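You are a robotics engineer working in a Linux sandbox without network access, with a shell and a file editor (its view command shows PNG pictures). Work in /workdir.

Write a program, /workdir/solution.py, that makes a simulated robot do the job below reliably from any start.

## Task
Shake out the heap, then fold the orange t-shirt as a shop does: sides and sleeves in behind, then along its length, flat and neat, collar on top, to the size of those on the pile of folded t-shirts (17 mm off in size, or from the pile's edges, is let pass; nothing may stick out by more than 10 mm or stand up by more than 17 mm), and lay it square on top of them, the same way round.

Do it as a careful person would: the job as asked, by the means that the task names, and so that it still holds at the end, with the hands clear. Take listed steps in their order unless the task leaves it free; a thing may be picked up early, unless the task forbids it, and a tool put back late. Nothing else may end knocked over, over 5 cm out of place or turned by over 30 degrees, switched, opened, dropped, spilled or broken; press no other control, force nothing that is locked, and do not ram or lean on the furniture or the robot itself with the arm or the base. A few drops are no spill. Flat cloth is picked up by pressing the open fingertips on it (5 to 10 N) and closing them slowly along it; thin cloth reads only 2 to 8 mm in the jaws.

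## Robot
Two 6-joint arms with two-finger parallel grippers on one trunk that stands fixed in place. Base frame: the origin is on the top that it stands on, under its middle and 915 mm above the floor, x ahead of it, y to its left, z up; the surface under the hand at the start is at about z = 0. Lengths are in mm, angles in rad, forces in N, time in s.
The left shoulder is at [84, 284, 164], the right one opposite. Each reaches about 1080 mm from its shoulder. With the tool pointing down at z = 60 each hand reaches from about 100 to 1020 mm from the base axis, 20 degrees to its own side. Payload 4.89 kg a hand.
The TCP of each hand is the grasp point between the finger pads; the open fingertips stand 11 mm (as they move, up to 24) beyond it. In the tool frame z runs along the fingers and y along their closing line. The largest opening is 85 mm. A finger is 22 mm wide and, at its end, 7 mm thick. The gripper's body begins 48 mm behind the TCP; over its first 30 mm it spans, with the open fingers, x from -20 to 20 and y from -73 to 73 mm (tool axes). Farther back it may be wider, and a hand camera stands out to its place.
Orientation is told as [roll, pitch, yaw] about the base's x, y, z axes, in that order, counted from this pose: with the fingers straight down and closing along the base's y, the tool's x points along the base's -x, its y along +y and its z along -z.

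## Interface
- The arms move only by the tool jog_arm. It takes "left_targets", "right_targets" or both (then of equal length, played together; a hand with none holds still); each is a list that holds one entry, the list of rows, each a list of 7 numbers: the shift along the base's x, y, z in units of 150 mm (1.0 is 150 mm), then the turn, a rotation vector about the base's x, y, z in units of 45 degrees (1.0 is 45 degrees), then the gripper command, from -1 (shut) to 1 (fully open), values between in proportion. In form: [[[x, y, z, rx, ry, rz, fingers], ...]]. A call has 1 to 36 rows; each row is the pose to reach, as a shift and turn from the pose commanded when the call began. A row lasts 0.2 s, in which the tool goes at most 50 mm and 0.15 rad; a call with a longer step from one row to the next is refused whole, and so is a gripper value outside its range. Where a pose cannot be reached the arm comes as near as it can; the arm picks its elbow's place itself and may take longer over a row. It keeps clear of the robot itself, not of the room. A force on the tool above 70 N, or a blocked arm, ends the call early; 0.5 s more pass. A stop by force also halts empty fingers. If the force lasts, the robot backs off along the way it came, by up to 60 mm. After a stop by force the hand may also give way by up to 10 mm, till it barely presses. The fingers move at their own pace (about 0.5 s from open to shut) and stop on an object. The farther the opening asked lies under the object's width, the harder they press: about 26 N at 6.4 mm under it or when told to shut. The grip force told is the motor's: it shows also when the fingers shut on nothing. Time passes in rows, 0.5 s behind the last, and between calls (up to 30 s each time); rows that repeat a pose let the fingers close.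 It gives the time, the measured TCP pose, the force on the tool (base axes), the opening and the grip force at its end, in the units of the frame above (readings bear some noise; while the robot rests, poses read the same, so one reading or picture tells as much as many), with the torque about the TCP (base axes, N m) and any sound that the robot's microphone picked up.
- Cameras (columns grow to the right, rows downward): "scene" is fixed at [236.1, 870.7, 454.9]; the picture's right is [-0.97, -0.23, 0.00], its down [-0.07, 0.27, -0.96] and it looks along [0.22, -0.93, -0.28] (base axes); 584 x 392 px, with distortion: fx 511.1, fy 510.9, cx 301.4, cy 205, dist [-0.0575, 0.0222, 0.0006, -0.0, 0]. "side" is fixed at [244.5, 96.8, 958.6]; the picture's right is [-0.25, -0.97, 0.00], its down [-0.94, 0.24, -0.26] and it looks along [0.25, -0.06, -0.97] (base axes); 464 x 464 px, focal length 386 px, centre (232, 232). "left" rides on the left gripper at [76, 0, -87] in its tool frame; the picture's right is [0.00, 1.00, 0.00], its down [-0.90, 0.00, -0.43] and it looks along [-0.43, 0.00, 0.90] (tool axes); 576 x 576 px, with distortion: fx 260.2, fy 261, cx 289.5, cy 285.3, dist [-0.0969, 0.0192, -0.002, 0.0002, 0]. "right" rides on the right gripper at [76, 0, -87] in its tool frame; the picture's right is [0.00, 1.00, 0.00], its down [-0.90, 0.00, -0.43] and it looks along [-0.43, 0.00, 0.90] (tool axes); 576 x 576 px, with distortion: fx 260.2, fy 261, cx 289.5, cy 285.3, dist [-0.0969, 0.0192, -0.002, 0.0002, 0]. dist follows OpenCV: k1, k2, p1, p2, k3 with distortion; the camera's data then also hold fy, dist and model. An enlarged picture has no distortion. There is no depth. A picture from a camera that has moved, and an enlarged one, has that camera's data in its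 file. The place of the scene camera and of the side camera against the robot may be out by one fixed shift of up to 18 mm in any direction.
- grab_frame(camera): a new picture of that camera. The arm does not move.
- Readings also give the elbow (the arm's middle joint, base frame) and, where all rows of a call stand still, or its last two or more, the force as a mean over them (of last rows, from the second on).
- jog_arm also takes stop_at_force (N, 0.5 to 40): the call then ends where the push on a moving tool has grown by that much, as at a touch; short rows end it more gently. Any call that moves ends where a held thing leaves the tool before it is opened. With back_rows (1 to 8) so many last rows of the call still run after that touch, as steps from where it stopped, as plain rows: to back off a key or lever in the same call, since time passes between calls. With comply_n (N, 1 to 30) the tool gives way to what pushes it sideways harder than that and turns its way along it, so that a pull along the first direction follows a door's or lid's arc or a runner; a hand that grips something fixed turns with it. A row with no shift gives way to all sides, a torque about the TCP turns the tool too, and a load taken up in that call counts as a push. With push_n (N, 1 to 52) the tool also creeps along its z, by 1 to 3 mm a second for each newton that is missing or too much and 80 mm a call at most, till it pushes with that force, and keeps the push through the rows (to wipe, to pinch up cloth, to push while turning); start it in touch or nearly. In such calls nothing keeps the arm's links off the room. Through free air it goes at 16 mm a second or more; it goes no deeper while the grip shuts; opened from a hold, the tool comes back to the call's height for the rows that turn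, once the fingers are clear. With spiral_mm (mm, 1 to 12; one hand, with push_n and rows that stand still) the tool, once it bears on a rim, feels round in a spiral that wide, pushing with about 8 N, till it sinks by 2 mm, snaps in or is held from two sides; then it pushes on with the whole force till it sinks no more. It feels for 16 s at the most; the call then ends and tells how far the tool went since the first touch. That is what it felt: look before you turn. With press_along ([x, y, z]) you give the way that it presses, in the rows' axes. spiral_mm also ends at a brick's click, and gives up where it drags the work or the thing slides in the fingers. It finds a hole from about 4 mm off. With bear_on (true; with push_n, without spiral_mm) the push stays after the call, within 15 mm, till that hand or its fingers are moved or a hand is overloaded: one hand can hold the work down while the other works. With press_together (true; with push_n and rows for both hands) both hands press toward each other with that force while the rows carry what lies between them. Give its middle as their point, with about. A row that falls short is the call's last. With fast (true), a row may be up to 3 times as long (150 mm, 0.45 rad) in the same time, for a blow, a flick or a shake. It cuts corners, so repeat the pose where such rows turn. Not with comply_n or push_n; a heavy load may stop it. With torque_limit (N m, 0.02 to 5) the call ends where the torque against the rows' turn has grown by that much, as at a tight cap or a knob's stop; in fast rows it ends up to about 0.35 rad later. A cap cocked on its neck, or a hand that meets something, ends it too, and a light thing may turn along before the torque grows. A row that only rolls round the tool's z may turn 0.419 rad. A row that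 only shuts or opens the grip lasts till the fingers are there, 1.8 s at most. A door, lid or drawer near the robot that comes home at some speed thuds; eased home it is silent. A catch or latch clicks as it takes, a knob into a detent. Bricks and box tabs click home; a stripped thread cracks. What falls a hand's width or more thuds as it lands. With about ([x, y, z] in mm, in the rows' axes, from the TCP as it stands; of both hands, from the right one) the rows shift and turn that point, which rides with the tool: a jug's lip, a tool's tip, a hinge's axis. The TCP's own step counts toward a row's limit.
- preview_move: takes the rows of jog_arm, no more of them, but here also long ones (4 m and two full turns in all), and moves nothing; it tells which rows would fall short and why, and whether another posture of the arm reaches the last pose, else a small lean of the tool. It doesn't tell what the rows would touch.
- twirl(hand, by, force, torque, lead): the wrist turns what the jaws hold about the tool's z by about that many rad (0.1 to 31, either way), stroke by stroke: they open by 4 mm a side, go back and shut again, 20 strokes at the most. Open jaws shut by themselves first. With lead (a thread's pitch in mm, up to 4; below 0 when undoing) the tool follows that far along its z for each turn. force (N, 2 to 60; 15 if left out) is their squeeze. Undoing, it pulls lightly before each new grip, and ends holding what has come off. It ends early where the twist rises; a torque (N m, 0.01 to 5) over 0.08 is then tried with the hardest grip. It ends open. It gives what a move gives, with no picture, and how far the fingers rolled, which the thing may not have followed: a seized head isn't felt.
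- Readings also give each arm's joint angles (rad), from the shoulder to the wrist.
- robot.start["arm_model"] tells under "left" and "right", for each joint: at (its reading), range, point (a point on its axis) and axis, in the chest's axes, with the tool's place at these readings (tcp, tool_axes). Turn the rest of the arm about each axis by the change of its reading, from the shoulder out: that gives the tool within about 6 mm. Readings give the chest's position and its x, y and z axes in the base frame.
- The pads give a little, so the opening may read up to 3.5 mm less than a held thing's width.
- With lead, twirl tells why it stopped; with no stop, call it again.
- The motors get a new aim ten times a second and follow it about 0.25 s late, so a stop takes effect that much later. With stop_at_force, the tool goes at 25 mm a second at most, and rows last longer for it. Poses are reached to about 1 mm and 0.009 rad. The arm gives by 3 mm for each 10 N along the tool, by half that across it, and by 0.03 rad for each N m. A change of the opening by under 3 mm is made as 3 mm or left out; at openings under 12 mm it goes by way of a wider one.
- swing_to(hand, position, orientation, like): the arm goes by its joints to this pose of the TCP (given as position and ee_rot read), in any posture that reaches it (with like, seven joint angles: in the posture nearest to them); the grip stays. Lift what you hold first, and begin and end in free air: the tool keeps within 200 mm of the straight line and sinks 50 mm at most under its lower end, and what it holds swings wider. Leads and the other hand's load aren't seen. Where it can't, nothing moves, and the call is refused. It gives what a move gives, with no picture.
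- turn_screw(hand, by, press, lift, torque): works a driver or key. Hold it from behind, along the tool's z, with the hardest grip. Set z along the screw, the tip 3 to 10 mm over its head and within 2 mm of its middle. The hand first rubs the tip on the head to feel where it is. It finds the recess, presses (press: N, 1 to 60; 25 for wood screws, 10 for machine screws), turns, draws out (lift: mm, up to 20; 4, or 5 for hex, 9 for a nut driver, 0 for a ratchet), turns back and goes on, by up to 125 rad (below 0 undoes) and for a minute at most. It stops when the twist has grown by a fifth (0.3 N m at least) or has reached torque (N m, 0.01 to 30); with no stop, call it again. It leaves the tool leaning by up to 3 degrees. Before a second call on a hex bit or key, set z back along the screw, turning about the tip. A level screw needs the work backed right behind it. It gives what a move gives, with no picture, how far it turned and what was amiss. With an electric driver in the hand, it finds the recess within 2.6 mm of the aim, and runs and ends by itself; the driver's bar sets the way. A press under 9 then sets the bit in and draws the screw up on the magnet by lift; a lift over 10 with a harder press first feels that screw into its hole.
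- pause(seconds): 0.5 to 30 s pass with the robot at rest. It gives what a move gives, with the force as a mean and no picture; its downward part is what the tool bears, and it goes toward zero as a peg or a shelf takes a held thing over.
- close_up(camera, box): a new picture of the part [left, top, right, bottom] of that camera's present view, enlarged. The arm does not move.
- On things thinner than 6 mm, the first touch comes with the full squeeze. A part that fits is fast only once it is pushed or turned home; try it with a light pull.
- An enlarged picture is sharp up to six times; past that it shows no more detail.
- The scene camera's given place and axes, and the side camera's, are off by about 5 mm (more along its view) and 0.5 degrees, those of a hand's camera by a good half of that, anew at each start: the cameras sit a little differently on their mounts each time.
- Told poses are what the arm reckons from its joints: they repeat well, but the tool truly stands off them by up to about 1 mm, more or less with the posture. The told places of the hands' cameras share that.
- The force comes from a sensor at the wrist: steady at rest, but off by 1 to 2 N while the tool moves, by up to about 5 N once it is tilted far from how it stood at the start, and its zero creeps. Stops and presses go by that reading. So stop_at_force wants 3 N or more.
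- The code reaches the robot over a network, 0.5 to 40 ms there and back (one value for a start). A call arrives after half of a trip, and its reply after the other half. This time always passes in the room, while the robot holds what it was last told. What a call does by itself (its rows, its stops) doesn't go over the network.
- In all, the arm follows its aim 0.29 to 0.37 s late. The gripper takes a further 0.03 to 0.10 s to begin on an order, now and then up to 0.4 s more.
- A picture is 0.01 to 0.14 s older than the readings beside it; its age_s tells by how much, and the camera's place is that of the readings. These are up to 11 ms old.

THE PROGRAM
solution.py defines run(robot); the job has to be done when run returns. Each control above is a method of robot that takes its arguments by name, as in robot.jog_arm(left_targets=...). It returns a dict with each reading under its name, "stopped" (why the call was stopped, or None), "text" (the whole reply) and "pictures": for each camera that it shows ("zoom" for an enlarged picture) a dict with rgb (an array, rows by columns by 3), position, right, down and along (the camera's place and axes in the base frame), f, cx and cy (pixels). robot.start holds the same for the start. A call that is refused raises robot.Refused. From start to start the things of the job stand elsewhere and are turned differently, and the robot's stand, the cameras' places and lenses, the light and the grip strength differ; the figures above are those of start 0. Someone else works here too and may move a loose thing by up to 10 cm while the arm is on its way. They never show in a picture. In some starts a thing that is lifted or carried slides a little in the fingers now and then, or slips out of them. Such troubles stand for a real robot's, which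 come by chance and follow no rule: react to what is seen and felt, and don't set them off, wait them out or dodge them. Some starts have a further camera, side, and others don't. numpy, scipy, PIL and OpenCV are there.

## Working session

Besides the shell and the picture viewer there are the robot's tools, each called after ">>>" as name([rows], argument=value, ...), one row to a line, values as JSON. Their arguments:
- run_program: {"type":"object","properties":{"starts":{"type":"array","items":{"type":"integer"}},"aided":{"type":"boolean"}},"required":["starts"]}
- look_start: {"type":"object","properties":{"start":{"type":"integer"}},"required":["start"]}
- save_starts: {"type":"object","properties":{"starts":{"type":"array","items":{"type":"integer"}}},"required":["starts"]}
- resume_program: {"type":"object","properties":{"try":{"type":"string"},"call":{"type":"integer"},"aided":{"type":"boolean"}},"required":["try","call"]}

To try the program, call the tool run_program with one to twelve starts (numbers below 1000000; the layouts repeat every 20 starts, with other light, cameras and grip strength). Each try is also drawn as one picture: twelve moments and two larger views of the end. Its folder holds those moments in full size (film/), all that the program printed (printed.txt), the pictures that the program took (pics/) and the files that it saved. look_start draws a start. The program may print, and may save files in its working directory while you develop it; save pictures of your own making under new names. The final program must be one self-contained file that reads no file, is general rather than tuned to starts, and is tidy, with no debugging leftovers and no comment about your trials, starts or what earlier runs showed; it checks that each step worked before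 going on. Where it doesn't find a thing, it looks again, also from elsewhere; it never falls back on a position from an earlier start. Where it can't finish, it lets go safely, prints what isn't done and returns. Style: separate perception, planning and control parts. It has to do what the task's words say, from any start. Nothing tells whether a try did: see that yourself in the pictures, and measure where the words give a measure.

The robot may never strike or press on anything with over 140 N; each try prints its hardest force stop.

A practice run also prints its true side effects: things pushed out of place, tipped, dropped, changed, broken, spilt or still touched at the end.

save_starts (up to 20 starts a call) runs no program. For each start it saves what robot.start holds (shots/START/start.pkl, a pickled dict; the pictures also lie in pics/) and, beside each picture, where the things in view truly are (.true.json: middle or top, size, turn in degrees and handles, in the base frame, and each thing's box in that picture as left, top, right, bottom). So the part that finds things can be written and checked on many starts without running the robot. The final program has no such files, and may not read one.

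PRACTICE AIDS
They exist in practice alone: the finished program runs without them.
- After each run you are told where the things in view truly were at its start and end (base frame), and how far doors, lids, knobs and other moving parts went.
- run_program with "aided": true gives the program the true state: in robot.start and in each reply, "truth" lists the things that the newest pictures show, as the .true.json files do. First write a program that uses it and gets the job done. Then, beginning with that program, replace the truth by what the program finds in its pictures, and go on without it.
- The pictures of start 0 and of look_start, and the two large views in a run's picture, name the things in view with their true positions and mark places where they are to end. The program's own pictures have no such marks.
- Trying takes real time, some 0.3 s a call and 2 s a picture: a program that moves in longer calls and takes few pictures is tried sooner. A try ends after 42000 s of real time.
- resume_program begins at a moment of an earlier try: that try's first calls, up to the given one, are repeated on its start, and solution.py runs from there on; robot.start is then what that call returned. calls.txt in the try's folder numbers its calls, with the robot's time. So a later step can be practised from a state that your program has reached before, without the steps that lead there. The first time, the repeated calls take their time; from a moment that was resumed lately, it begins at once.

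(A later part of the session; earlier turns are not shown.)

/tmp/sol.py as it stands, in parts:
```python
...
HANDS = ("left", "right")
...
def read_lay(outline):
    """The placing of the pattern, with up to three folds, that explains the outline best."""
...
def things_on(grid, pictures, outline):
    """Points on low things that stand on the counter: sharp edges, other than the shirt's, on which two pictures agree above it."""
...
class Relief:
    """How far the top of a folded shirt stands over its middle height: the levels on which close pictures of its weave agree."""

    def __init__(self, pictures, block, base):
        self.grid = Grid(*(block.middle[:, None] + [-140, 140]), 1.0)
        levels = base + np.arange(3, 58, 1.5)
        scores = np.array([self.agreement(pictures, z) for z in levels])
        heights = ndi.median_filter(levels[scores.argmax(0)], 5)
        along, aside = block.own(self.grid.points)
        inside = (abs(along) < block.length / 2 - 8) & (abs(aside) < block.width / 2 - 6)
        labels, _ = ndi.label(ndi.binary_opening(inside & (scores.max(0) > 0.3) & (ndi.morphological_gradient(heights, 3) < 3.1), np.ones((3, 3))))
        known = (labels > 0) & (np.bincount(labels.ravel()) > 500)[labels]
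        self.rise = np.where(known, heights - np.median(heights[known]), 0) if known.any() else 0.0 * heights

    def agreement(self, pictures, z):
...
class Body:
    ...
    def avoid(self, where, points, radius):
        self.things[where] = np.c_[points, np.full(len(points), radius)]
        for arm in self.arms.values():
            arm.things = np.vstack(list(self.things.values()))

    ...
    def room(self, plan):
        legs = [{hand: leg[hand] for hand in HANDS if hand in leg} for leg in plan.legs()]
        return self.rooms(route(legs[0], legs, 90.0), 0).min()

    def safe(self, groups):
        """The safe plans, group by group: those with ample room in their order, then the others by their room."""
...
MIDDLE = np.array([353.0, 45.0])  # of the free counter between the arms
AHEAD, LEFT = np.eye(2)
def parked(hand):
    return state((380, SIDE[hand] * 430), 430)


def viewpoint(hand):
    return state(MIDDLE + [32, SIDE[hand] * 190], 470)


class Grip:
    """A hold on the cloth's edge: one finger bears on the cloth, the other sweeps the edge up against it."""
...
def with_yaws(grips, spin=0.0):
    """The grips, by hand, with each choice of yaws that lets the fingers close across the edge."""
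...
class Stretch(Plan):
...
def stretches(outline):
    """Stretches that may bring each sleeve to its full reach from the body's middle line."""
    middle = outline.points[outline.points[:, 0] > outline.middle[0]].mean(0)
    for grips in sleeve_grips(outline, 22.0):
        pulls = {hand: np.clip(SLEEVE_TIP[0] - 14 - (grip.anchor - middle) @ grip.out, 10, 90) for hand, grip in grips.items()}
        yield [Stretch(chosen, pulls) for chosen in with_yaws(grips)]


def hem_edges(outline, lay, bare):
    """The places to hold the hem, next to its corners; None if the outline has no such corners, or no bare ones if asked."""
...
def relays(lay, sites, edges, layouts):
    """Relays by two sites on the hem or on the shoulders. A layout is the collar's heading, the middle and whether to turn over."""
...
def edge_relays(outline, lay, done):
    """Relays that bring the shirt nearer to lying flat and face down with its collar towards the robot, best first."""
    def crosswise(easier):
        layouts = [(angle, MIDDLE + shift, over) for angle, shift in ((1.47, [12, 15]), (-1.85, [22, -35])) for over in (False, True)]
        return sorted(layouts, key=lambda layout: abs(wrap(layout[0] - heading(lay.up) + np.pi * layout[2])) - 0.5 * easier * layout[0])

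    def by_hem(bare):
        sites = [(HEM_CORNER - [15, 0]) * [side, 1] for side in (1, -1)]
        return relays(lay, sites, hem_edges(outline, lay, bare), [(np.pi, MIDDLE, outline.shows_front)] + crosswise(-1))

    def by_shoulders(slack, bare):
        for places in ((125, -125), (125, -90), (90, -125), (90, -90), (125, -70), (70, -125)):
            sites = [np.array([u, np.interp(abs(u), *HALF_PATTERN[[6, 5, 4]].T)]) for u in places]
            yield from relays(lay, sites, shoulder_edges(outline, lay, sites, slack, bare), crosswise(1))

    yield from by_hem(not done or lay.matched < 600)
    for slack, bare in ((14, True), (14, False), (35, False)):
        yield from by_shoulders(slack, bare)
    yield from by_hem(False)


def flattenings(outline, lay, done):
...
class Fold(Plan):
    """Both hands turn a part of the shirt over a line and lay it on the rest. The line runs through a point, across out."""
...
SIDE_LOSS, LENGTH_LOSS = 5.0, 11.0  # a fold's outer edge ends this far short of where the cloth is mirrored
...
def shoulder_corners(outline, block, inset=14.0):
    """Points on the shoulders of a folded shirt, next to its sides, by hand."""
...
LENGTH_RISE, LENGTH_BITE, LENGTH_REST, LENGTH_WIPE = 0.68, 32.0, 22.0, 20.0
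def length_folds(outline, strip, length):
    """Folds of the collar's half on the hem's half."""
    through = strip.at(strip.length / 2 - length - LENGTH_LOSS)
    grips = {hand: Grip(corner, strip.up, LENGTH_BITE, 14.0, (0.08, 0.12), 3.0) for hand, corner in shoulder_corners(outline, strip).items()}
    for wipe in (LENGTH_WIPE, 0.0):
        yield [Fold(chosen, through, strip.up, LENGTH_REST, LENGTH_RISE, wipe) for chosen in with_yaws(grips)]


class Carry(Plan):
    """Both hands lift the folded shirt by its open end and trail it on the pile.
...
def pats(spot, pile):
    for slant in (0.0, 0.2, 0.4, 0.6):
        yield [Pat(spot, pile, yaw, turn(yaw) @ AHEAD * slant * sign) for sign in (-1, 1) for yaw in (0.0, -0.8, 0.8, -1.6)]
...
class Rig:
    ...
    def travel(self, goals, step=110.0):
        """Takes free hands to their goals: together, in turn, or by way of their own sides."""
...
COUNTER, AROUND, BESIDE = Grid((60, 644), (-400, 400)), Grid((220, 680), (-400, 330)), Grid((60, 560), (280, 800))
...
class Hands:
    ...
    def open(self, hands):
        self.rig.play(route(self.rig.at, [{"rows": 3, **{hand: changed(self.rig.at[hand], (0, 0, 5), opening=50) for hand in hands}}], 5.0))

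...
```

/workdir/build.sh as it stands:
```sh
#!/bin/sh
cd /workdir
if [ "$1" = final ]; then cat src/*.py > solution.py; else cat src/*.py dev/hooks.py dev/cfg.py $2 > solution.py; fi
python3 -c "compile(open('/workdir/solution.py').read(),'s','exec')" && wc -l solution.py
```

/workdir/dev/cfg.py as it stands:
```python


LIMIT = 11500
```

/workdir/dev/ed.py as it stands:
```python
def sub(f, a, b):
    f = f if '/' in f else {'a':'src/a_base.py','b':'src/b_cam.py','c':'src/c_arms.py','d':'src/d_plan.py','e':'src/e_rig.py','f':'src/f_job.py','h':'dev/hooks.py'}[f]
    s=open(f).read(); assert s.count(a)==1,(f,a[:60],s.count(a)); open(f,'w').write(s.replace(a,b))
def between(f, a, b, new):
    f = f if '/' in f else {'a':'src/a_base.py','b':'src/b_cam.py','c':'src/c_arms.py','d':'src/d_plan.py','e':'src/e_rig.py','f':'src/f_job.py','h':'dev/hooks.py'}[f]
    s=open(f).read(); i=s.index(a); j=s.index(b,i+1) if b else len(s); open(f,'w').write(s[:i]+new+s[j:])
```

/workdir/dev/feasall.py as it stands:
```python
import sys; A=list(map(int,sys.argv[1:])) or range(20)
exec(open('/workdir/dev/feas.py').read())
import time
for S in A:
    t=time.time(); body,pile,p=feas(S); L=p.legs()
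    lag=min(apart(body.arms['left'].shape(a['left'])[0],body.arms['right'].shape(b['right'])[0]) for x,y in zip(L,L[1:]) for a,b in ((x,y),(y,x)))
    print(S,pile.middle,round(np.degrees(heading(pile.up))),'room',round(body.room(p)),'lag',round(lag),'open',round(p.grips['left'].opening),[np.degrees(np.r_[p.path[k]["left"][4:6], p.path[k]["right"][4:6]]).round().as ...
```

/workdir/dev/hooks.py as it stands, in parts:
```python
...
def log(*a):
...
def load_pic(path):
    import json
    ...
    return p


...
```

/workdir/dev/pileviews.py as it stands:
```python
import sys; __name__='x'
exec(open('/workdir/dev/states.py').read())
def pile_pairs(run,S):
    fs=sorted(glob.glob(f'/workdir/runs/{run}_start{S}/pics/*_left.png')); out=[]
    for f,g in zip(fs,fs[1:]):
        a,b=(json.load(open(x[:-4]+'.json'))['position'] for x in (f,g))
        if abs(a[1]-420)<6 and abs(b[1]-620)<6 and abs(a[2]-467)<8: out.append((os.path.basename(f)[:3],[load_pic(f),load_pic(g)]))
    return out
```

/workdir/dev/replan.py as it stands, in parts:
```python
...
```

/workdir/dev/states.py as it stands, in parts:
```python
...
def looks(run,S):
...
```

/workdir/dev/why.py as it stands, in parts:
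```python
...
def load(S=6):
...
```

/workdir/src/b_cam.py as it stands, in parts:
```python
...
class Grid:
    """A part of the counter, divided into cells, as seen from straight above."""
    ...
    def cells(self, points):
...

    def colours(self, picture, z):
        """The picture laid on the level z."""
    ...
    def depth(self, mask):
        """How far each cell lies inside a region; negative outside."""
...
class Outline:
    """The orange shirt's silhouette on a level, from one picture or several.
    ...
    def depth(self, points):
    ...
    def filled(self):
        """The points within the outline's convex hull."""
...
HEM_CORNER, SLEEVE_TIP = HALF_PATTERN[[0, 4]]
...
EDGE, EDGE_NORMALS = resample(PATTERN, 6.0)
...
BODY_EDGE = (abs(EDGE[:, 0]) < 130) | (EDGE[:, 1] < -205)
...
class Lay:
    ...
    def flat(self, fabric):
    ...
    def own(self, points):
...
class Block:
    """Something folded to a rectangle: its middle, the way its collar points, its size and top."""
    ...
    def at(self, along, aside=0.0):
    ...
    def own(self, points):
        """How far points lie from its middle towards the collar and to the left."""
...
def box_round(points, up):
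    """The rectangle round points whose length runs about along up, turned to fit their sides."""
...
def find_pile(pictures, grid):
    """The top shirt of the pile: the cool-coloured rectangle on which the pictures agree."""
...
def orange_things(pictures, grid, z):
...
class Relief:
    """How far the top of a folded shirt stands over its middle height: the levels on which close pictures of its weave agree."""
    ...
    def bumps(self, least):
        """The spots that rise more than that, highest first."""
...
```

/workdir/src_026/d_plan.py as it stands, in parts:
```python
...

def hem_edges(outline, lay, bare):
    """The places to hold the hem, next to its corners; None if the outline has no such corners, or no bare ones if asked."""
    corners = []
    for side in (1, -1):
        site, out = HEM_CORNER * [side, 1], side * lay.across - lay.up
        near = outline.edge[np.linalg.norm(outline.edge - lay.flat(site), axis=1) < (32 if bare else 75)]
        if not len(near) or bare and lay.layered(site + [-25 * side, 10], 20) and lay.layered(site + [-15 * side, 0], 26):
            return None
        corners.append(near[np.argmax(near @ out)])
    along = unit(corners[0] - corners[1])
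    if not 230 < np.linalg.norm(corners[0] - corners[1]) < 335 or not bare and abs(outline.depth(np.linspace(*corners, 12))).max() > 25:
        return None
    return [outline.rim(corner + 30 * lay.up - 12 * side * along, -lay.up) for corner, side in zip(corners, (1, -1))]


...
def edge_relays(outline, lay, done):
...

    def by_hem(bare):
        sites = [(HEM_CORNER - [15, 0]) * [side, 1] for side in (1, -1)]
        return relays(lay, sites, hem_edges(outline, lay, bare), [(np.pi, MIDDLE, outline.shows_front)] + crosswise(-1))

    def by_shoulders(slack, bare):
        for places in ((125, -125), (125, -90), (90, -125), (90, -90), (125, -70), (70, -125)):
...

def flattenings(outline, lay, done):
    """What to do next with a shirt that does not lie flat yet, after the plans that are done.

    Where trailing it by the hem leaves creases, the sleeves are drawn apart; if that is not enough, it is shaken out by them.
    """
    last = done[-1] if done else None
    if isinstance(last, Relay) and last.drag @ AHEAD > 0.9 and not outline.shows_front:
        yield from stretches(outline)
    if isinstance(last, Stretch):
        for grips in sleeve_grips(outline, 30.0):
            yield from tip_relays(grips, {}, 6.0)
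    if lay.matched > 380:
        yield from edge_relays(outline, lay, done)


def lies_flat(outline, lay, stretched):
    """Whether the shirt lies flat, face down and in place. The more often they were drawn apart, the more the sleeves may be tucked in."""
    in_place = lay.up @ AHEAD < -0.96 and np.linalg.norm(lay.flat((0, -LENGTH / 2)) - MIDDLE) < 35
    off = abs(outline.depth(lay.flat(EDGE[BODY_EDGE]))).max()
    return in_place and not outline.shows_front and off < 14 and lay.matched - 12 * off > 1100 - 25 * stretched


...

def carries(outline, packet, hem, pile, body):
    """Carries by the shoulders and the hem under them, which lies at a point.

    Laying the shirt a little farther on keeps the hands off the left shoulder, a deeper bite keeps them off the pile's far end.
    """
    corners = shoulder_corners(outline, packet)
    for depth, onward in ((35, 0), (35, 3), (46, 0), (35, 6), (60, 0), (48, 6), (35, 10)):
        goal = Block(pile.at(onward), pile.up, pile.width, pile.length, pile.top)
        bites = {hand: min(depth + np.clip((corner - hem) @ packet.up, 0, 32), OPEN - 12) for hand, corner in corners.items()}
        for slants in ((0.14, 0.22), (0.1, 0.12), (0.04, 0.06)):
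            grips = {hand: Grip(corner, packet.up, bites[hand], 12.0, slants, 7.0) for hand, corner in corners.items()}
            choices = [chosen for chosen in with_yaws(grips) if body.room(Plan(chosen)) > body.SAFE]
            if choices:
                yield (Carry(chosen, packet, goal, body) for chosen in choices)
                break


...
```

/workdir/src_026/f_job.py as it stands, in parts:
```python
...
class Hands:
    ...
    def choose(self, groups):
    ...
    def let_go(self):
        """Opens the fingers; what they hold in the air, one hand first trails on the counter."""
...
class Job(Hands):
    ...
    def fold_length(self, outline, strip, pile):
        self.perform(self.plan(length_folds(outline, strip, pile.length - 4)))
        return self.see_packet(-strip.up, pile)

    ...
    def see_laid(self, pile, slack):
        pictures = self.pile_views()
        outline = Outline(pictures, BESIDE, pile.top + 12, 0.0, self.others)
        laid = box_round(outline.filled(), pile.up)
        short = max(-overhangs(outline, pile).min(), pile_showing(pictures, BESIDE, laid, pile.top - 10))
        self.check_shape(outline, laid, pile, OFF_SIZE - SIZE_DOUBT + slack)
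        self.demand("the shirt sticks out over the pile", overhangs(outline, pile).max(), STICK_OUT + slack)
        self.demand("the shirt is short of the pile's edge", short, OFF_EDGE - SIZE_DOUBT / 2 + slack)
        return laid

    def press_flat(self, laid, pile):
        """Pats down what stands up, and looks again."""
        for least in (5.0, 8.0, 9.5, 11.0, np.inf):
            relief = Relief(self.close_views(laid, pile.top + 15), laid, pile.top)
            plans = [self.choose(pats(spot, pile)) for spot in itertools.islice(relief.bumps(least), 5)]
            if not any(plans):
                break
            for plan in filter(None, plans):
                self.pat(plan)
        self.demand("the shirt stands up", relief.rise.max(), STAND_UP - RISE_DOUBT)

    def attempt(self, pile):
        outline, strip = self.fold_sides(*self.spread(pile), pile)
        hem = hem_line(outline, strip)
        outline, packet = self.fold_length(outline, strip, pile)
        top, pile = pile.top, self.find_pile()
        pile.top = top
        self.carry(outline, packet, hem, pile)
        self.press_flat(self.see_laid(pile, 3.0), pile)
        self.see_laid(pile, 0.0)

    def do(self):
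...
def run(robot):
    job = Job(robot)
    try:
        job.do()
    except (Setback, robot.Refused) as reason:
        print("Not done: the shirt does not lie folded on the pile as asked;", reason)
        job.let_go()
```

View /tmp/a.png

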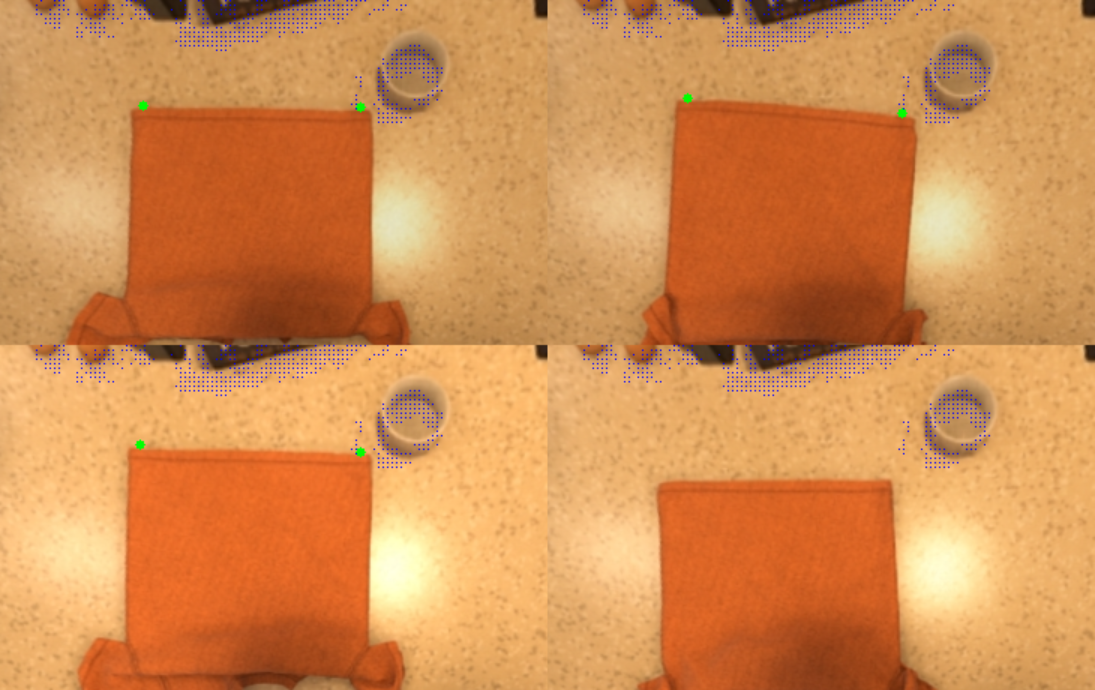

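```bash
cd /workdir && cat > /tmp/t6.py <<'E'
exec(open('/workdir/dev/pileviews.py').read())
ims=[]
for S in (60,62,63,64,66,67,68,69,70,71):
    PP=pile_pairs('026',S); laid=None
    for n,P in PP:
        p=find_pile(P,BESIDE)
        if p is not None: pile,oth,laid=p,orange_things(P,BESIDE,p.top+20),None
        elif laid is None: laid=box_round(Outline(P,BESIDE,54,0.0,oth,0.5).filled(),pile.up); n0=int(n)
    fs=[f for f in sorted(glob.glob(f'/workdir/runs/026_start{S}/pics/*_zoom.png')) if int(os.path.basename(f)[:3])>n0]
    out=[]
    for k,least in zip(range(0,len(fs),3),(5,8,9.5,11,99)):
        rel=Relief([load_pic(f) for f in fs[k:k+3]],laid,42.); out.append((rel.rise.max(),len(list(itertools.islice(rel.bumps(least),5)))))
        if S==68:
            im=cv2.applyColorMap(np.clip(100+rel.rise*8,0,255).astype(np.uint8),cv2.COLORMAP_TURBO); im[rel.rise==0]//=2
            ims.append(np.vstack([rel.grid.colours(load_pic(fs[k+2]),60)[:,:,::-1],im]))
    print(S,[(float(a),b) for a,b in out],flush=True)
cv2.imwrite('/tmp/a.png',np.hstack(ims))
E
python3 /tmp/t6.py
```

```text
60 [(12.0, 4), (10.5, 1), (7.5, 0)]
62 [(9.0, 5), (7.5, 0)]
63 [(13.5, 5), (10.5, 2), (12.0, 1), (12.0, 1)]
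64 [(12.0, 4), (7.5, 0)]
66 [(12.0, 5), (9.0, 1), (9.0, 0)]
67 [(10.5, 5), (9.0, 1), (9.0, 0)]
68 [(15.0, 4), (12.0, 3), (12.0, 2), (9.0, 0)]
69 [(13.5, 4), (10.5, 2), (7.5, 0)]
70 [(9.0, 4), (7.5, 0)]
71 [(12.0, 3), (9.0, 1), (9.0, 0)]
```

View /tmp/a.png

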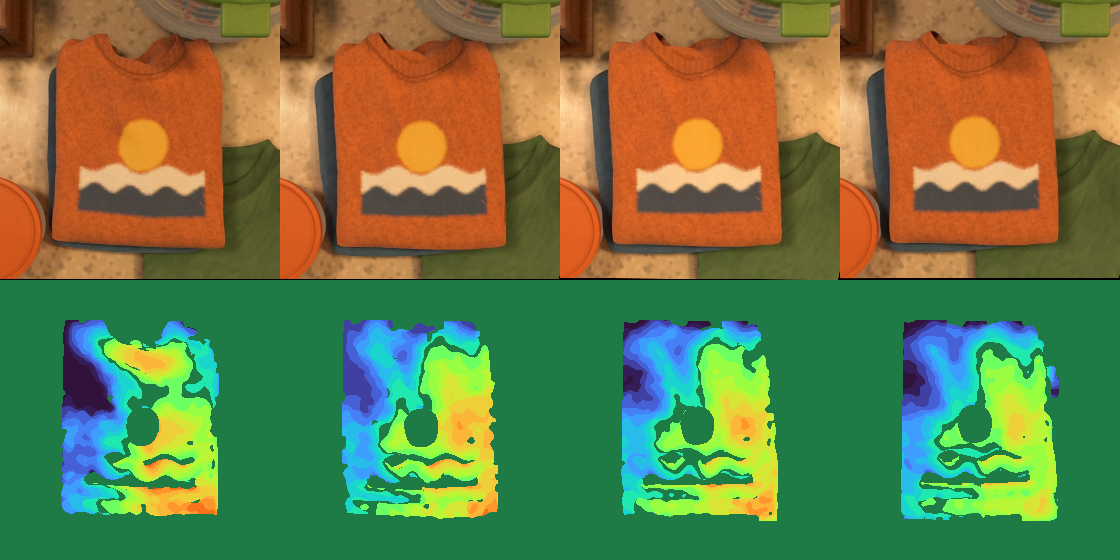

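```bash
cd /workdir && python3 - <<'E'
exec(open('/workdir/dev/ed.py').read())
sub('b','''    """How far the top of a folded shirt stands over its middle height: the levels on which close pictures of its weave agree."""
''','''    """How far the top of a folded shirt stands over its middle height: the levels on which close pictures of its weave agree.

    A slope from side to side is that of the pile under it.
    """
''')
sub('b','''        self.rise = np.where(known, heights - np.median(heights[known]), 0) if known.any() else 0.0 * heights
''','''        slope = np.polyfit(aside[known], heights[known], 1)[0] if known.any() else 0.0
        self.slope = slope
        self.tilted = abs(slope) > 0.07
        heights = heights - self.tilted * slope * aside
        self.rise = np.where(known, heights - np.median(heights[known]), 0) if known.any() else 0.0 * heights
''')
E
cat src/*.py > /tmp/sol.py; sed -i 's/out.append((rel.rise.max(),/out.append((round(rel.slope,3),round(rel.rise.max(),1),/; s/\[(float(a),b) for a,b in out\]/[(float(s),float(a),b) for s,a,b in out]/; s/for S in (60,/for S in (61,65,60,/' /tmp/t6.py; python3 /tmp/t6.py
```

```text
61 [(-0.019, 16.5, 5), (0.006, 10.5, 3), (0.001, 9.0, 0)]
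65 [(0.019, 10.5, 5), (0.008, 10.5, 1), (-0.001, 9.0, 0)]
60 [(0.022, 12.0, 4), (0.002, 10.5, 1), (0.001, 7.5, 0)]
62 [(-0.006, 9.0, 5), (-0.004, 7.5, 0)]
63 [(-0.022, 13.5, 5), (-0.021, 10.5, 2), (-0.02, 12.0, 1), (-0.019, 12.0, 1)]
64 [(-0.025, 12.0, 4), (-0.027, 7.5, 0)]
66 [(0.053, 12.0, 5), (0.019, 9.0, 1), (0.027, 9.0, 0)]
67 [(0.0, 10.5, 5), (0.003, 9.0, 1), (0.004, 9.0, 0)]
68 [(-0.108, 14.3, 5), (-0.103, 10.1, 1), (-0.095, 9.2, 0), (-0.082, 9.2, 0)]
69 [(0.009, 13.5, 4), (0.008, 10.5, 2), (0.005, 7.5, 0)]
70 [(0.002, 9.0, 4), (0.007, 7.5, 0)]
71 [(0.01, 12.0, 3), (-0.001, 9.0, 1), (-0.001, 9.0, 0)]
```

View /tmp/a.png

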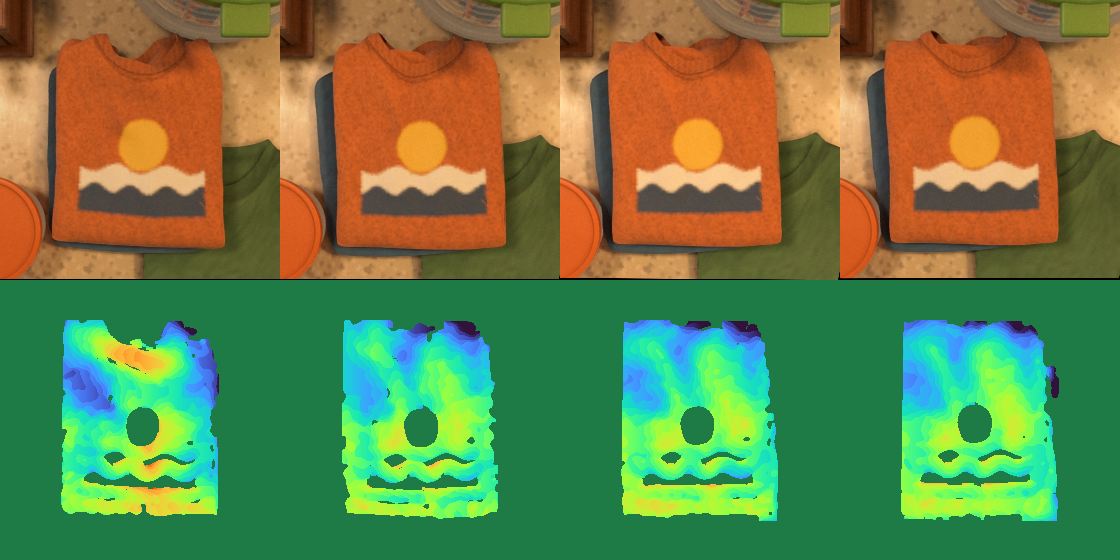

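```bash
cd /workdir && python3 - <<'E'
exec(open('/workdir/dev/ed.py').read())
sub('b','''        self.slope = slope
''','')
sub('b','''    A slope from side to side is that of the pile under it.''','''    A clear slope from side to side is that of a tilted pile, and does not count.''')
# hem grips with a choice of inset
sub('d','''def hem_edges(outline, lay, bare):
    """The places to hold the hem, next to its corners;''','''def hem_edges(outline, lay, bare, inset):
    """The places to hold the hem, inset from its corners;''')
sub('d','corner + 30 * lay.up - 12 * side * along','corner + 30 * lay.up - inset * side * along')
sub('d','''    def by_hem(bare):
        sites = [(HEM_CORNER - [15, 0]) * [side, 1] for side in (1, -1)]
        return relays(lay, sites, hem_edges(outline, lay, bare), [(np.pi, MIDDLE, outline.shows_front)] + crosswise(-1))
''','''    def by_hem(bare):
        for inset in (12, 28):
            sites = [(HEM_CORNER - [inset + 3, 0]) * [side, 1] for side in (1, -1)]
            yield from relays(lay, sites, hem_edges(outline, lay, bare, inset), [(np.pi, MIDDLE, outline.shows_front)] + crosswise(-1))
''')
sub('d','''def flattenings(outline, lay, done):''','''def body_misfit(outline, lay):
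    """How far the outline departs from the flat pattern's, the sleeves left aside."""
    return abs(outline.depth(lay.flat(EDGE[BODY_EDGE]))).max()


def flattenings(outline, lay, done):''')
sub('d','''if that is not enough, it is shaken out by them.
''','''if that is not enough, it is shaken out by them.
    A shirt that is far from flat after all that is twisted, and nothing here helps.
''')
sub('d','''not outline.shows_front:
        yield from stretches(outline)''','''not outline.shows_front:
        if body_misfit(outline, lay) > 40 and any(isinstance(plan, Stretch) for plan in done):
            return
        yield from stretches(outline)''')
sub('d','''    off = abs(outline.depth(lay.flat(EDGE[BODY_EDGE]))).max()
    return in_place and not outline.shows_front and off < 14 and lay.matched - 12 * off > 1100 - 25 * stretched''','''    off = body_misfit(outline, lay)
    return in_place and not outline.shows_front and off < 14 and lay.matched - 12 * off > 1050 - 50 * stretched''')
sub('d','''    Laying the shirt a little farther on keeps the hands off the left shoulder, a deeper bite keeps them off the pile's far end.
    """
    corners = shoulder_corners(outline, packet)
''','''    Laying the shirt a little farther on keeps it and the hands off the left shoulder, a deeper bite keeps them off the pile's far end.
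    """
    corners = shoulder_corners(outline, packet)
    from_base = np.linalg.norm(np.maximum(abs(pile.own(body.arms["left"].base[:2])) - [pile.length / 2, pile.width / 2], 0))
''')
sub('d','goal = Block(pile.at(onward),','goal = Block(pile.at(max(onward, min(BASE_ROOM - from_base, 5))),')
sub('d','''def carries(outline''','''BASE_ROOM = 107.0  # kept between the laid shirt and the left arm's first axis


def carries(outline''')
sub('f','pile.top + 12, 0.0, self.others)','pile.top + 12, 0.0, self.others, 0.5)')
sub('f','''            plans = [self.choose(pats(spot, pile)) for spot in itertools.islice(relief.bumps(least), 5)]''','''            bumps = relief.bumps(max(least, 12.0) if relief.tilted else least)
            plans = [self.choose(pats(spot, pile)) for spot in itertools.islice(bumps, 5)]''')
sub('f','''"""Pats down what stands up, and looks again."""''','''"""Pats down what stands up, and looks again. A tilted pile slides under pats, so it gets few."""''')
sub('f','pile.length - 4)','pile.length - 2)')
sub('f','''        self.see_laid(pile, 0.0)
''','''        self.see_laid(pile, 0.0)
''')
sub('f','''        print("Not done: the shirt does not lie folded on the pile as asked;", reason)
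        job.let_go()''','''        print("Not done: the shirt does not lie folded on the pile as asked;", reason)
    job.let_go()''')
E
grep -n "def let_go" -A16 src/f_job.py
```

```text
108:    def let_go(self):
109-        """Opens the fingers; what they hold in the air, one hand first trails on the counter."""
110-        hand = next((hand for hand in HANDS if self.rig.holds(hand) and self.rig.at[hand][2] > 95), None)
111-        try:
112-            if hand:
113-                self.open([OTHER[hand]])
114-                self.rig.travel({hand: changed(self.rig.at[hand], z=430), OTHER[hand]: changed(self.rig.at[OTHER[hand]], z=430)}, 70.0)
115-                self.rig.travel({hand: state((330, -SIDE[hand] * 40), 480, opening=0), OTHER[hand]: parked(OTHER[hand])}, 70.0)
116-                self.rig.travel({hand: state((330, SIDE[hand] * 220), 60, opening=0)}, 70.0)
117-        except Setback as setback:
118-            print("Letting go here:", setback)
119-        self.open([hand for hand in HANDS if self.rig.at[hand][6] < 20])
120-        with contextlib.suppress(Setback):
121-            self.rig.travel({hand: viewpoint(hand) for hand in HANDS})
122-
123-
124-class Job(Hands):
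```

```bash
cd /workdir && python3 - <<'E'
exec(open('/workdir/dev/ed.py').read())
sub('f','''        with contextlib.suppress(Setback):
            self.rig.travel({hand: viewpoint(hand) for hand in HANDS})
''','''        with contextlib.suppress(Setback):
            self.rig.travel({hand: parked(hand) for hand in HANDS})
''')
sub('f','''"""Opens the fingers; what they hold in the air, one hand first trails on the counter."""''','''"""Opens the fingers and takes the hands clear; what they hold in the air, one hand first trails on the counter."""''')
E
cat src/*.py > /tmp/sol.py; ./build.sh; python3 dev/mock.py 26 | tail -22; cat > /tmp/t5.py <<'E'
exec(open('/workdir/dev/replan.py').read())
S=70; L=list(looks('026',S)); body=load(S%20); o0=Outline(L[0][1],COUNTER); T=things_on(AROUND,L[0][1],o0); body.avoid('c',T,-20.0)
for i in (6,14,31,36,19,41):
    o=Outline(L[i][1],COUNTER); lay=read_lay(o)
    p=next(body.safe(edge_relays(o,lay,[1])),None)
    print(i,round(lay.matched),p and (round(np.degrees(p.spin)),p.drag.round(),round(body.room(p)),round(p.span),round(p.hang)), 'pattern hem',lay.flat([HEM_CORNER,HEM_CORNER*[-1,1]]).round().tolist())
E
python3 /tmp/t5.py
```

```text
1702 solution.py
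    room 53 {'left': -6, 'right': -6}
  v39 s26 v39 m1656 b3 f1 h416 -84 [1 0]
    room 17 {'left': 0, 'right': 0}
  v40 s26 v40 m1656 b3 f0 Stretch
    pulled [31, 30]
    sides [158, 160, 162, 164, 200, 179] [157, 160, 163, 163, 200, 182]
    room 17 {'left': 0, 'right': 0}
  v41 s26 v41 m1656 b3 f0 side 1 91 Fold
    sides [85, 85, 89, 89, 91, 93] [158, 158, 162, 164, 200, 181]
    room 36 {'left': 0, 'right': 0}
  v42 s26 v42  side -1 91 Fold
    widths [169, 171, 177, 179, 183, 187]
    no plan
SETBACK the arms cannot reach the shirt
END
Starting over: the arms cannot reach the shirt
Starting over: the arms cannot reach the shirt
Starting over: the arms cannot reach the shirt
Starting over: the arms cannot reach the shirt
Starting over: the arms cannot reach the shirt
Not done: the shirt does not lie folded on the pile as asked; the arms cannot reach the shirt
clock 601 calls 335 cpu 23
6 996 None pattern hem [[540.0, 152.0], [535.0, -162.0]]
14 774 (5, array([ 1., -0.]), 16, 254, 416) pattern hem [[554.0, 152.0], [526.0, -160.0]]
31 900 None pattern hem [[545.0, 154.0], [538.0, -160.0]]
36 576 None pattern hem [[220.0, -138.0], [218.0, 176.0]]
19 822 (-2, array([ 1., -0.]), 15, 286, 416) pattern hem [[514.0, 174.0], [526.0, -140.0]]
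41 834 (0, array([ 1., -0.]), 23, 286, 416) pattern hem [[520.0, 179.0], [520.0, -135.0]]
```

```bash
cd /workdir && python3 dev/feasall.py 2 4 6 11 14 9 2>&1 | tail
```

```text
2 [273. 518.] -19 room 17 lag 11 open 47 [[-38, 13, -49, 17], [-4, -29, -36, 18]] arms (9, 7) row 7/35 [462. 126 8
4 [284. 533.] -13 room 20 lag -24 open 47 [[-43, 16, -42, 21], [4, -7, -14, 15]] arms (6, 7) row 21/34 [226. 62 7
6 [270. 503.] 1 room 18 lag -16 open 47 [[-63, 16, -46, 11], [0, 0, -12, 11]] arms (6, 7) row 21/34 [198. 57 7
11 [283. 502.] -10 room 21 lag -7 open 47 [[-51, 9, -44, 14], [2, -24, -22, 10]] arms (2, 9) row 21/34 [224. 59 8
14 [259. 518.] 8 room 18 lag -13 open 47 [[-66, 14, -48, 11], [-6, 5, -8, 16]] arms (6, 7) row 21/34 [179. 58 8
9 [291. 510.] -6 room 25 lag -19 open 47 [[-51, 11, -39, 16], [11, -7, -11, 7]] arms (6, 7) row 21/34 [220. 59 3
```

```bash
cd /workdir && python3 dev/mock.py 20 | tail -8; python3 dev/mock.py 26 | head -30; cat >> /tmp/t5.py <<'E'
print(T[(T[:,1]>-165)&(T[:,1]<-100)&(T[:,0]<600)][:,:2].tolist())
o=Outline(L[6][1],COUNTER); lay=read_lay(o)
for g in itertools.islice(edge_relays(o,lay,[1]),12):
    p=g[0]; print('   ',round(np.degrees(p.spin)),p.drag.round(),round(body.room(p)),why(body,p)[1][:70])
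E
python3 /tmp/t5.py | tail -13
```

```text
END
Starting over: the arms cannot reach the shirt
Starting over: the arms cannot reach the shirt
Starting over: the arms cannot reach the shirt
Starting over: the arms cannot reach the shirt
Starting over: the arms cannot reach the shirt
Not done: the shirt does not lie folded on the pile as asked; the arms cannot reach the shirt
clock 601 calls 335 cpu 26
pile [274. 503.] -0.9 193 237 32.0 []
    room 57 {'right': 48}
  v1 s26 v1  Dangle
    room 16 {'left': -142, 'right': 0}
  v2 s26 v2  h320 -2 [-1  0]
    room 28 {'left': 54, 'right': 54}
  v3 s26 v3 m840 b189 f0 h380 -60 [0 1]
    room 53 {'left': -6, 'right': -6}
  v4 s26 v4 m1656 b3 f1 h416 -84 [1 0]
    room 17 {'left': 0, 'right': 0}
  v5 s26 v5 m1656 b3 f0 Stretch
    pulled [31, 30]
    sides [158, 160, 162, 164, 200, 179] [157, 160, 163, 163, 200, 182]
    room 17 {'left': 0, 'right': 0}
  v6 s26 v6 m1656 b3 f0 side 1 91 Fold
    sides [85, 85, 89, 89, 91, 93] [158, 158, 162, 164, 200, 181]
    room 36 {'left': 0, 'right': 0}
  v7 s26 v7  side -1 91 Fold
    widths [169, 171, 177, 179, 183, 187]
    no plan
SETBACK the arms cannot reach the shirt
    no plan
    room 57 {'right': -46}
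  v8 s26 v8 m366 b77 f0 Dangle
    room 16 {'left': -142, 'right': 0}
  v9 s26 v9  h320 -2 [-1  0]
    room 28 {'left': 54, 'right': 54}
  v10 s26 v10 m840 b189 f0 h380 -60 [0 1]
    room 53 {'left': -6, 'right': -6}
  v11 s26 v11 m1656 b3 f1 h416 -84 [1 0]
[[578.0, -144.0], [578.0, -150.0], [572.0, -150.0], [566.0, -150.0], [554.0, -144.0], [548.0, -144.0], [542.0, -138.0], [542.0, -144.0], [536.0, -144.0]]
    1 [ 1. -0.] 11 right things row 1/42 [ 535. -151.   37.] yaw 89
    75 [0. 1.] 11 right things row 1/42 [ 535. -151.   37.] yaw 89
    -105 [0. 1.] -13 left far row 16/42 [501. -69. 555.] yaw -16
    85 [-0. -1.] -13 right far row 16/42 [512.  59. 555.] yaw -6
    -95 [-0. -1.] 11 right things row 1/42 [ 535. -151.   37.] yaw 89
    1 [ 1. -0.] 7 right things row 1/42 [ 533. -135.   37.] yaw 89
    75 [0. 1.] 7 right things row 1/42 [ 533. -135.   37.] yaw 89
    -105 [0. 1.] -5 left far row 16/42 [485. -67. 555.] yaw -16
    85 [-0. -1.] -5 right far row 16/42 [496.  58. 555.] yaw -6
    -95 [-0. -1.] 7 right things row 1/42 [ 533. -135.   37.] yaw 89
    1 [ 1. -0.] 11 right things row 1/42 [ 535. -151.   37.] yaw 89
    75 [0. 1.] 11 right things row 1/42 [ 535. -151.   37.] yaw 89Exception ignored on flushing sys.stdout:
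BrokenPipeError: [Errno 32] Broken pipe
```

```bash
cd /workdir && sed -i 's/for inset in (12, 28)/for inset in (12, 38)/' src/d_plan.py && cat src/*.py > /tmp/sol.py && python3 /tmp/t5.py | head -6; cat > /tmp/t7.py <<'E'
exec(open('/workdir/dev/replan.py').read())
for S in (60,62,63,64,66,67,68,69,70,71):
    L=list(looks('026',S)); body=load(S%20); o0=Outline(L[0][1],COUNTER); body.avoid('c',things_on(AROUND,L[0][1],o0),-20.0)
    o=Outline(L[-2][1],COUNTER,6.0); strip=box_round(o.points,-AHEAD); out=[]
    for length in (225,227,231,235):
        r=[max((body.room(p),why(body,p)[1][:12]) for p in g) for g in length_folds(o,strip,length)]
        out.append([(round(a),b) for a,b in r][:2])
    print(S,round(strip.length),*[f'{a[0][0]}/{a[1][0]}' for a in out],out[-1][0][1],flush=True)
E
python3 /tmp/t7.py
```

```text
6 996 (1, array([ 1., -0.]), 17, 234, 416) pattern hem [[540.0, 152.0], [535.0, -162.0]]
14 774 (5, array([ 1., -0.]), 26, 234, 416) pattern hem [[554.0, 152.0], [526.0, -160.0]]
31 900 (1, array([ 1., -0.]), 19, 234, 416) pattern hem [[545.0, 154.0], [538.0, -160.0]]
36 576 None pattern hem [[220.0, -138.0], [218.0, 176.0]]
19 822 (-2, array([ 1., -0.]), 15, 286, 416) pattern hem [[514.0, 174.0], [526.0, -140.0]]
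41 834 (0, array([ 1., -0.]), 23, 286, 416) pattern hem [[520.0, 179.0], [520.0, -135.0]]
60 441 11/13 7/13 -1/13 -9/11 left ahead r
62 438 21/41 17/37 9/29 1/21 left ahead r
63 436 12/32 8/28 0/20 -8/12 right ahead 
64 443 11/31 7/27 -1/19 -9/11 right ahead 
66 440 14/34 10/30 2/22 -6/14 left ahead r
67 439 10/30 6/26 -2/18 -10/10 right ahead 
68 436 13/33 9/29 1/21 -7/13 left ahead r
69 441 18/32 14/32 6/26 -2/18 left ahead r
70 430 9/29 5/25 -3/17 -11/9 left ahead r
71 436 12/32 8/28 0/20 -8/12 left ahead r
```

```bash
cd /workdir && python3 - <<'E'
exec(open('/workdir/dev/ed.py').read())
between('d','LENGTH_RISE, LENGTH_BITE','class Carry(Plan):','''LENGTH_RISE, LENGTH_BITE, LENGTH_REST = 0.68, 32.0, 22.0


def length_folds(outline, strip, length):
    """Folds of the collar's half on the hem's half, first those that take the hands farthest ahead."""
    grips = {hand: Grip(corner, strip.up, LENGTH_BITE, 14.0, (0.08, 0.12), 3.0) for hand, corner in shoulder_corners(outline, strip).items()}
    for short, wipe in ((0, 20.0), (0, 14.0), (0, 7.0), (0, 0.0), (4, 0.0), (8, 0.0)):
        through = strip.at(strip.length / 2 - length + short - LENGTH_LOSS)
        yield [Fold(chosen, through, strip.up, LENGTH_REST, LENGTH_RISE, wipe) for chosen in with_yaws(grips)]


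''')
E
grep -n "LENGTH_RISE, LENGTH_BITE" -B3 -A16 src/d_plan.py; cat src/*.py > /tmp/sol.py;  cat > /tmp/t7.py <<'E'
exec(open('/workdir/dev/replan.py').read())
for S in range(60,72):
    L=list(looks('026',S)); body=load(S%20); o0=Outline(L[0][1],COUNTER); body.avoid('c',things_on(AROUND,L[0][1],o0),-20.0)
    o=Outline(L[-2][1],COUNTER,6.0); strip=box_round(o.points,-AHEAD)
    p=next(body.safe(length_folds(o,strip,227)),None)
    r=[max((body.room(p),why(body,p)[1]) for p in g) for g in length_folds(o,strip,227)][-1]
    print(S,round(strip.length),strip.middle.round(),p and (p.wipe,round(body.room(p))),round(r[0]),r[1],flush=True)
E
python3 /tmp/t7.py
```

```text
360-    return corners
361-
362-
363:LENGTH_RISE, LENGTH_BITE, LENGTH_REST = 0.68, 32.0, 22.0
364-
365-
366-def length_folds(outline, strip, length):
367-    """Folds of the collar's half on the hem's half, first those that take the hands farthest ahead."""
368-    grips = {hand: Grip(corner, strip.up, LENGTH_BITE, 14.0, (0.08, 0.12), 3.0) for hand, corner in shoulder_corners(outline, strip).items()}
369-    for short, wipe in ((0, 20.0), (0, 14.0), (0, 7.0), (0, 0.0), (4, 0.0), (8, 0.0)):
370-        through = strip.at(strip.length / 2 - length + short - LENGTH_LOSS)
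371-        yield [Fold(chosen, through, strip.up, LENGTH_REST, LENGTH_RISE, wipe) for chosen in with_yaws(grips)]
372-
373-
374-class Carry(Plan):
375-    """Both hands lift the folded shirt by its open end and trail it on the pile.
376-
377-    Its phase is -3 where it first hangs, -2 beside the pile, -1 over it, 0 at the first touch and 1 when it lies.
378-    """
379-
60 441 [348.  60.] (14.0, 13) 13 left near row 3/18 [166. 163.  24.] yaw 84
61 439 [352.  43.] (14.0, 15) 44 left near row 3/18 [166. 132.  24.] yaw -92
62 438 [347.  44.] (20.0, 17) 43 right post row 0/18 [147. -31.  68.] yaw 89
63 436 [352.  38.] (14.0, 14) 44 right ahead row 15/18 [568. -39.  46.] yaw 90
64 443 [354.  41.] (14.0, 13) 43 right ahead row 15/18 [569. -25.  46.] yaw 92
65 440 [347.  42.] (20.0, 14) 37 left things row 15/18 [561. 118.  46.] yaw -90
66 440 [352.  50.] (14.0, 16) 35 right post row 0/18 [144. -11.  68.] yaw 86
67 439 [357.  53.] (14.0, 12) 42 right ahead row 15/18 [570. -32.  46.] yaw 88
68 436 [353.  47.] (14.0, 15) 45 left ahead row 15/18 [567. 118.  46.] yaw -92
69 441 [347.  52.] (20.0, 14) 32 left near row 3/18 [164. 143.  24.] yaw -94
70 430 [352.  38.] (7.0, 18) 41 left ahead row 15/18 [571. 113.  46.] yaw -92
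71 436 [349.  44.] (14.0, 14) 41 left near row 2/18 [155. 136.  22.] yaw -93
```

```bash
cd /workdir && python3 - <<'E'
exec(open('/workdir/dev/ed.py').read())
between('d','def length_folds(','class Carry(Plan):','''def length_folds(outline, strip, length):
    """Folds of the collar's half on the hem's half, first those for which the arms need most room."""
    corners = shoulder_corners(outline, strip)
    for short, slants, wipe in itertools.product((0, 6), ((0.08, 0.12), (0.03, 0.04)), (20.0, 14.0, 7.0, 0.0)):
        grips = {hand: Grip(corner, strip.up, LENGTH_BITE, 14.0, slants, 3.0) for hand, corner in corners.items()}
        through = strip.at(strip.length / 2 - length + short - LENGTH_LOSS)
        yield [Fold(chosen, through, strip.up, LENGTH_REST, LENGTH_RISE, wipe) for chosen in with_yaws(grips)]


''')
E
cat src/*.py > /tmp/sol.py; ./build.sh; python3 dev/mock.py 26 | tail -22;  python3 dev/mock.py 28 | tail -3
```

```text
1703 solution.py
    widths [169, 171, 177, 179, 183, 187]
    room 15 {'left': -90, 'right': 90}
  v8 s26 v8 strip 178 x 436 r6 Fold
  v9 s26 v9 packet 181 x 242 r2 d14
pile [274. 503.] -0.9 193 237 32.0 []
    leans [[-29, 0, -23, 18], [-74, 24, -46, 12], [-17, 0, -23, 12], [-6, 6, -11, 12]] hang 162 open [79, 79] (0.14, 0.22)
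    room 15 {'left': -91, 'right': 89}
    clear 1
    clear 2
  v10 s26 v10 laid 182 x 244 r3 d13 o[4,4,1,-4] 2
    piles []
    relief 3 rise 1.5
    pat [218.8, 458.9, 69.1, 0.0, -0.4, -0.0, 35.0] 150.20000000000007
    pat [329.8, 538.9, 70.9, 0.0, -0.0, -0.0, 35.0] 155.60000000000008
    relief 4 rise 1.5
    pat [218.8, 458.9, 69.1, 0.0, -0.4, -0.0, 35.0] 164.5000000000001
    pat [329.8, 538.9, 70.9, 0.0, -0.0, -0.0, 35.0] 169.90000000000012
    relief 5 rise 1.5
  v11 s26 v11 laid 182 x 244 r3 d13 o[4,4,1,-4] 2
    piles []
END
clock 177 calls 106 cpu 17
    piles []
END
clock 176 calls 104 cpu 17
```

```bash
cd /workdir && python3 - <<'E'
exec(open('/workdir/dev/ed.py').read())
between('d','    def by_hem(bare):','    def by_shoulders(','''    def by_hem(bare, inset=12.0):
        sites = [(HEM_CORNER - [inset + 3, 0]) * [side, 1] for side in (1, -1)]
        return relays(lay, sites, hem_edges(outline, lay, bare, inset), [(np.pi, MIDDLE, outline.shows_front)] + crosswise(-1))

''')
sub('d','''    yield from by_hem(False)
''','''    yield from by_hem(False)
    yield from by_hem(False, 38.0)
''')
E
cat src/*.py > /tmp/sol.py; python3 /tmp/t5.py | head -6; ./build.sh; python3 dev/mock.py 20 | tail -3; diff -r src_026 src | grep -c '^[<>]'; python3 -m pyflakes /tmp/sol.py 2>&1 | head; awk 'length>150' /tmp/sol.py | wc -l
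```

```text
6 996 (1, array([ 1., -0.]), 17, 234, 416) pattern hem [[540.0, 152.0], [535.0, -162.0]]
14 774 (5, array([ 1., -0.]), 26, 234, 416) pattern hem [[554.0, 152.0], [526.0, -160.0]]
31 900 (1, array([ 1., -0.]), 19, 234, 416) pattern hem [[545.0, 154.0], [538.0, -160.0]]
36 576 None pattern hem [[220.0, -138.0], [218.0, 176.0]]
19 822 (-2, array([ 1., -0.]), 15, 286, 416) pattern hem [[514.0, 174.0], [526.0, -140.0]]
41 834 (0, array([ 1., -0.]), 23, 286, 416) pattern hem [[520.0, 179.0], [520.0, -135.0]]
1703 solution.py
    piles []
END
clock 176 calls 106 cpu 19
75
python3.13: No module named pyflakes
0
```

```bash
cd /workdir && cat > /tmp/t8.py <<'E'
exec(open('/workdir/dev/pileviews.py').read())
ims=[]
for S,k in ((61,158),(61,483),(70,388),(65,242),(69,119)):
    PP=pile_pairs('026',S)
    for n,P in PP:
        p=find_pile(P,BESIDE)
        if p is not None: pile=p
        if int(n)==k: break
    g=Grid(*(pile.middle[:,None]+[-150,150]),1.2); im=g.colours(P[1],50)[:,:,::-1].copy()
    cv2.polylines(im,[np.array([g.cells(pile.at(a*pile.length/2,s*pile.width/2))[::-1] for a,s in ((1,1),(1,-1),(-1,-1),(-1,1))]).round().astype(np.int32)],True,(255,255,0),1)
    ims.append(im)
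cv2.imwrite('/tmp/a.png',np.hstack(ims))
E
python3 /tmp/t8.py; for s in 61 65 69 70 64 67; do echo $s; cat runs/026_start$s/printed.txt; done
```

```text
61
Starting over: the width is off by 51 mm
Starting over: the shirt sticks out over the pile by 13 mm
Starting over: a side sticks out by 14 mm
Starting over: the shirt sticks out over the pile by 13 mm
Not done: the shirt does not lie folded on the pile as asked; the shirt does not lie flat
65
Starting over: the width is off by 14 mm
69
Starting over: the shirt sticks out over the pile by 11 mm
70
Starting over: the length is off by 17 mm
64
Starting over: the width is off by 16 mm
67
```

View /tmp/a.png

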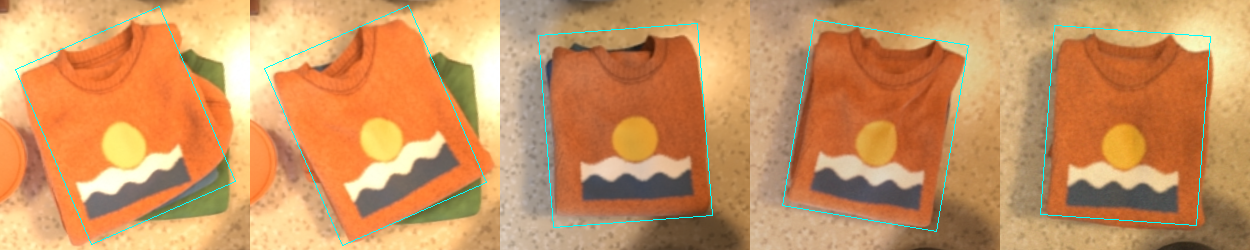

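```bash
cd /workdir && ./build.sh final && rm -rf src_028 && cp -r src src_028 && grep -c "log(" solution.py
```

```text
1558 solution.py
3
```

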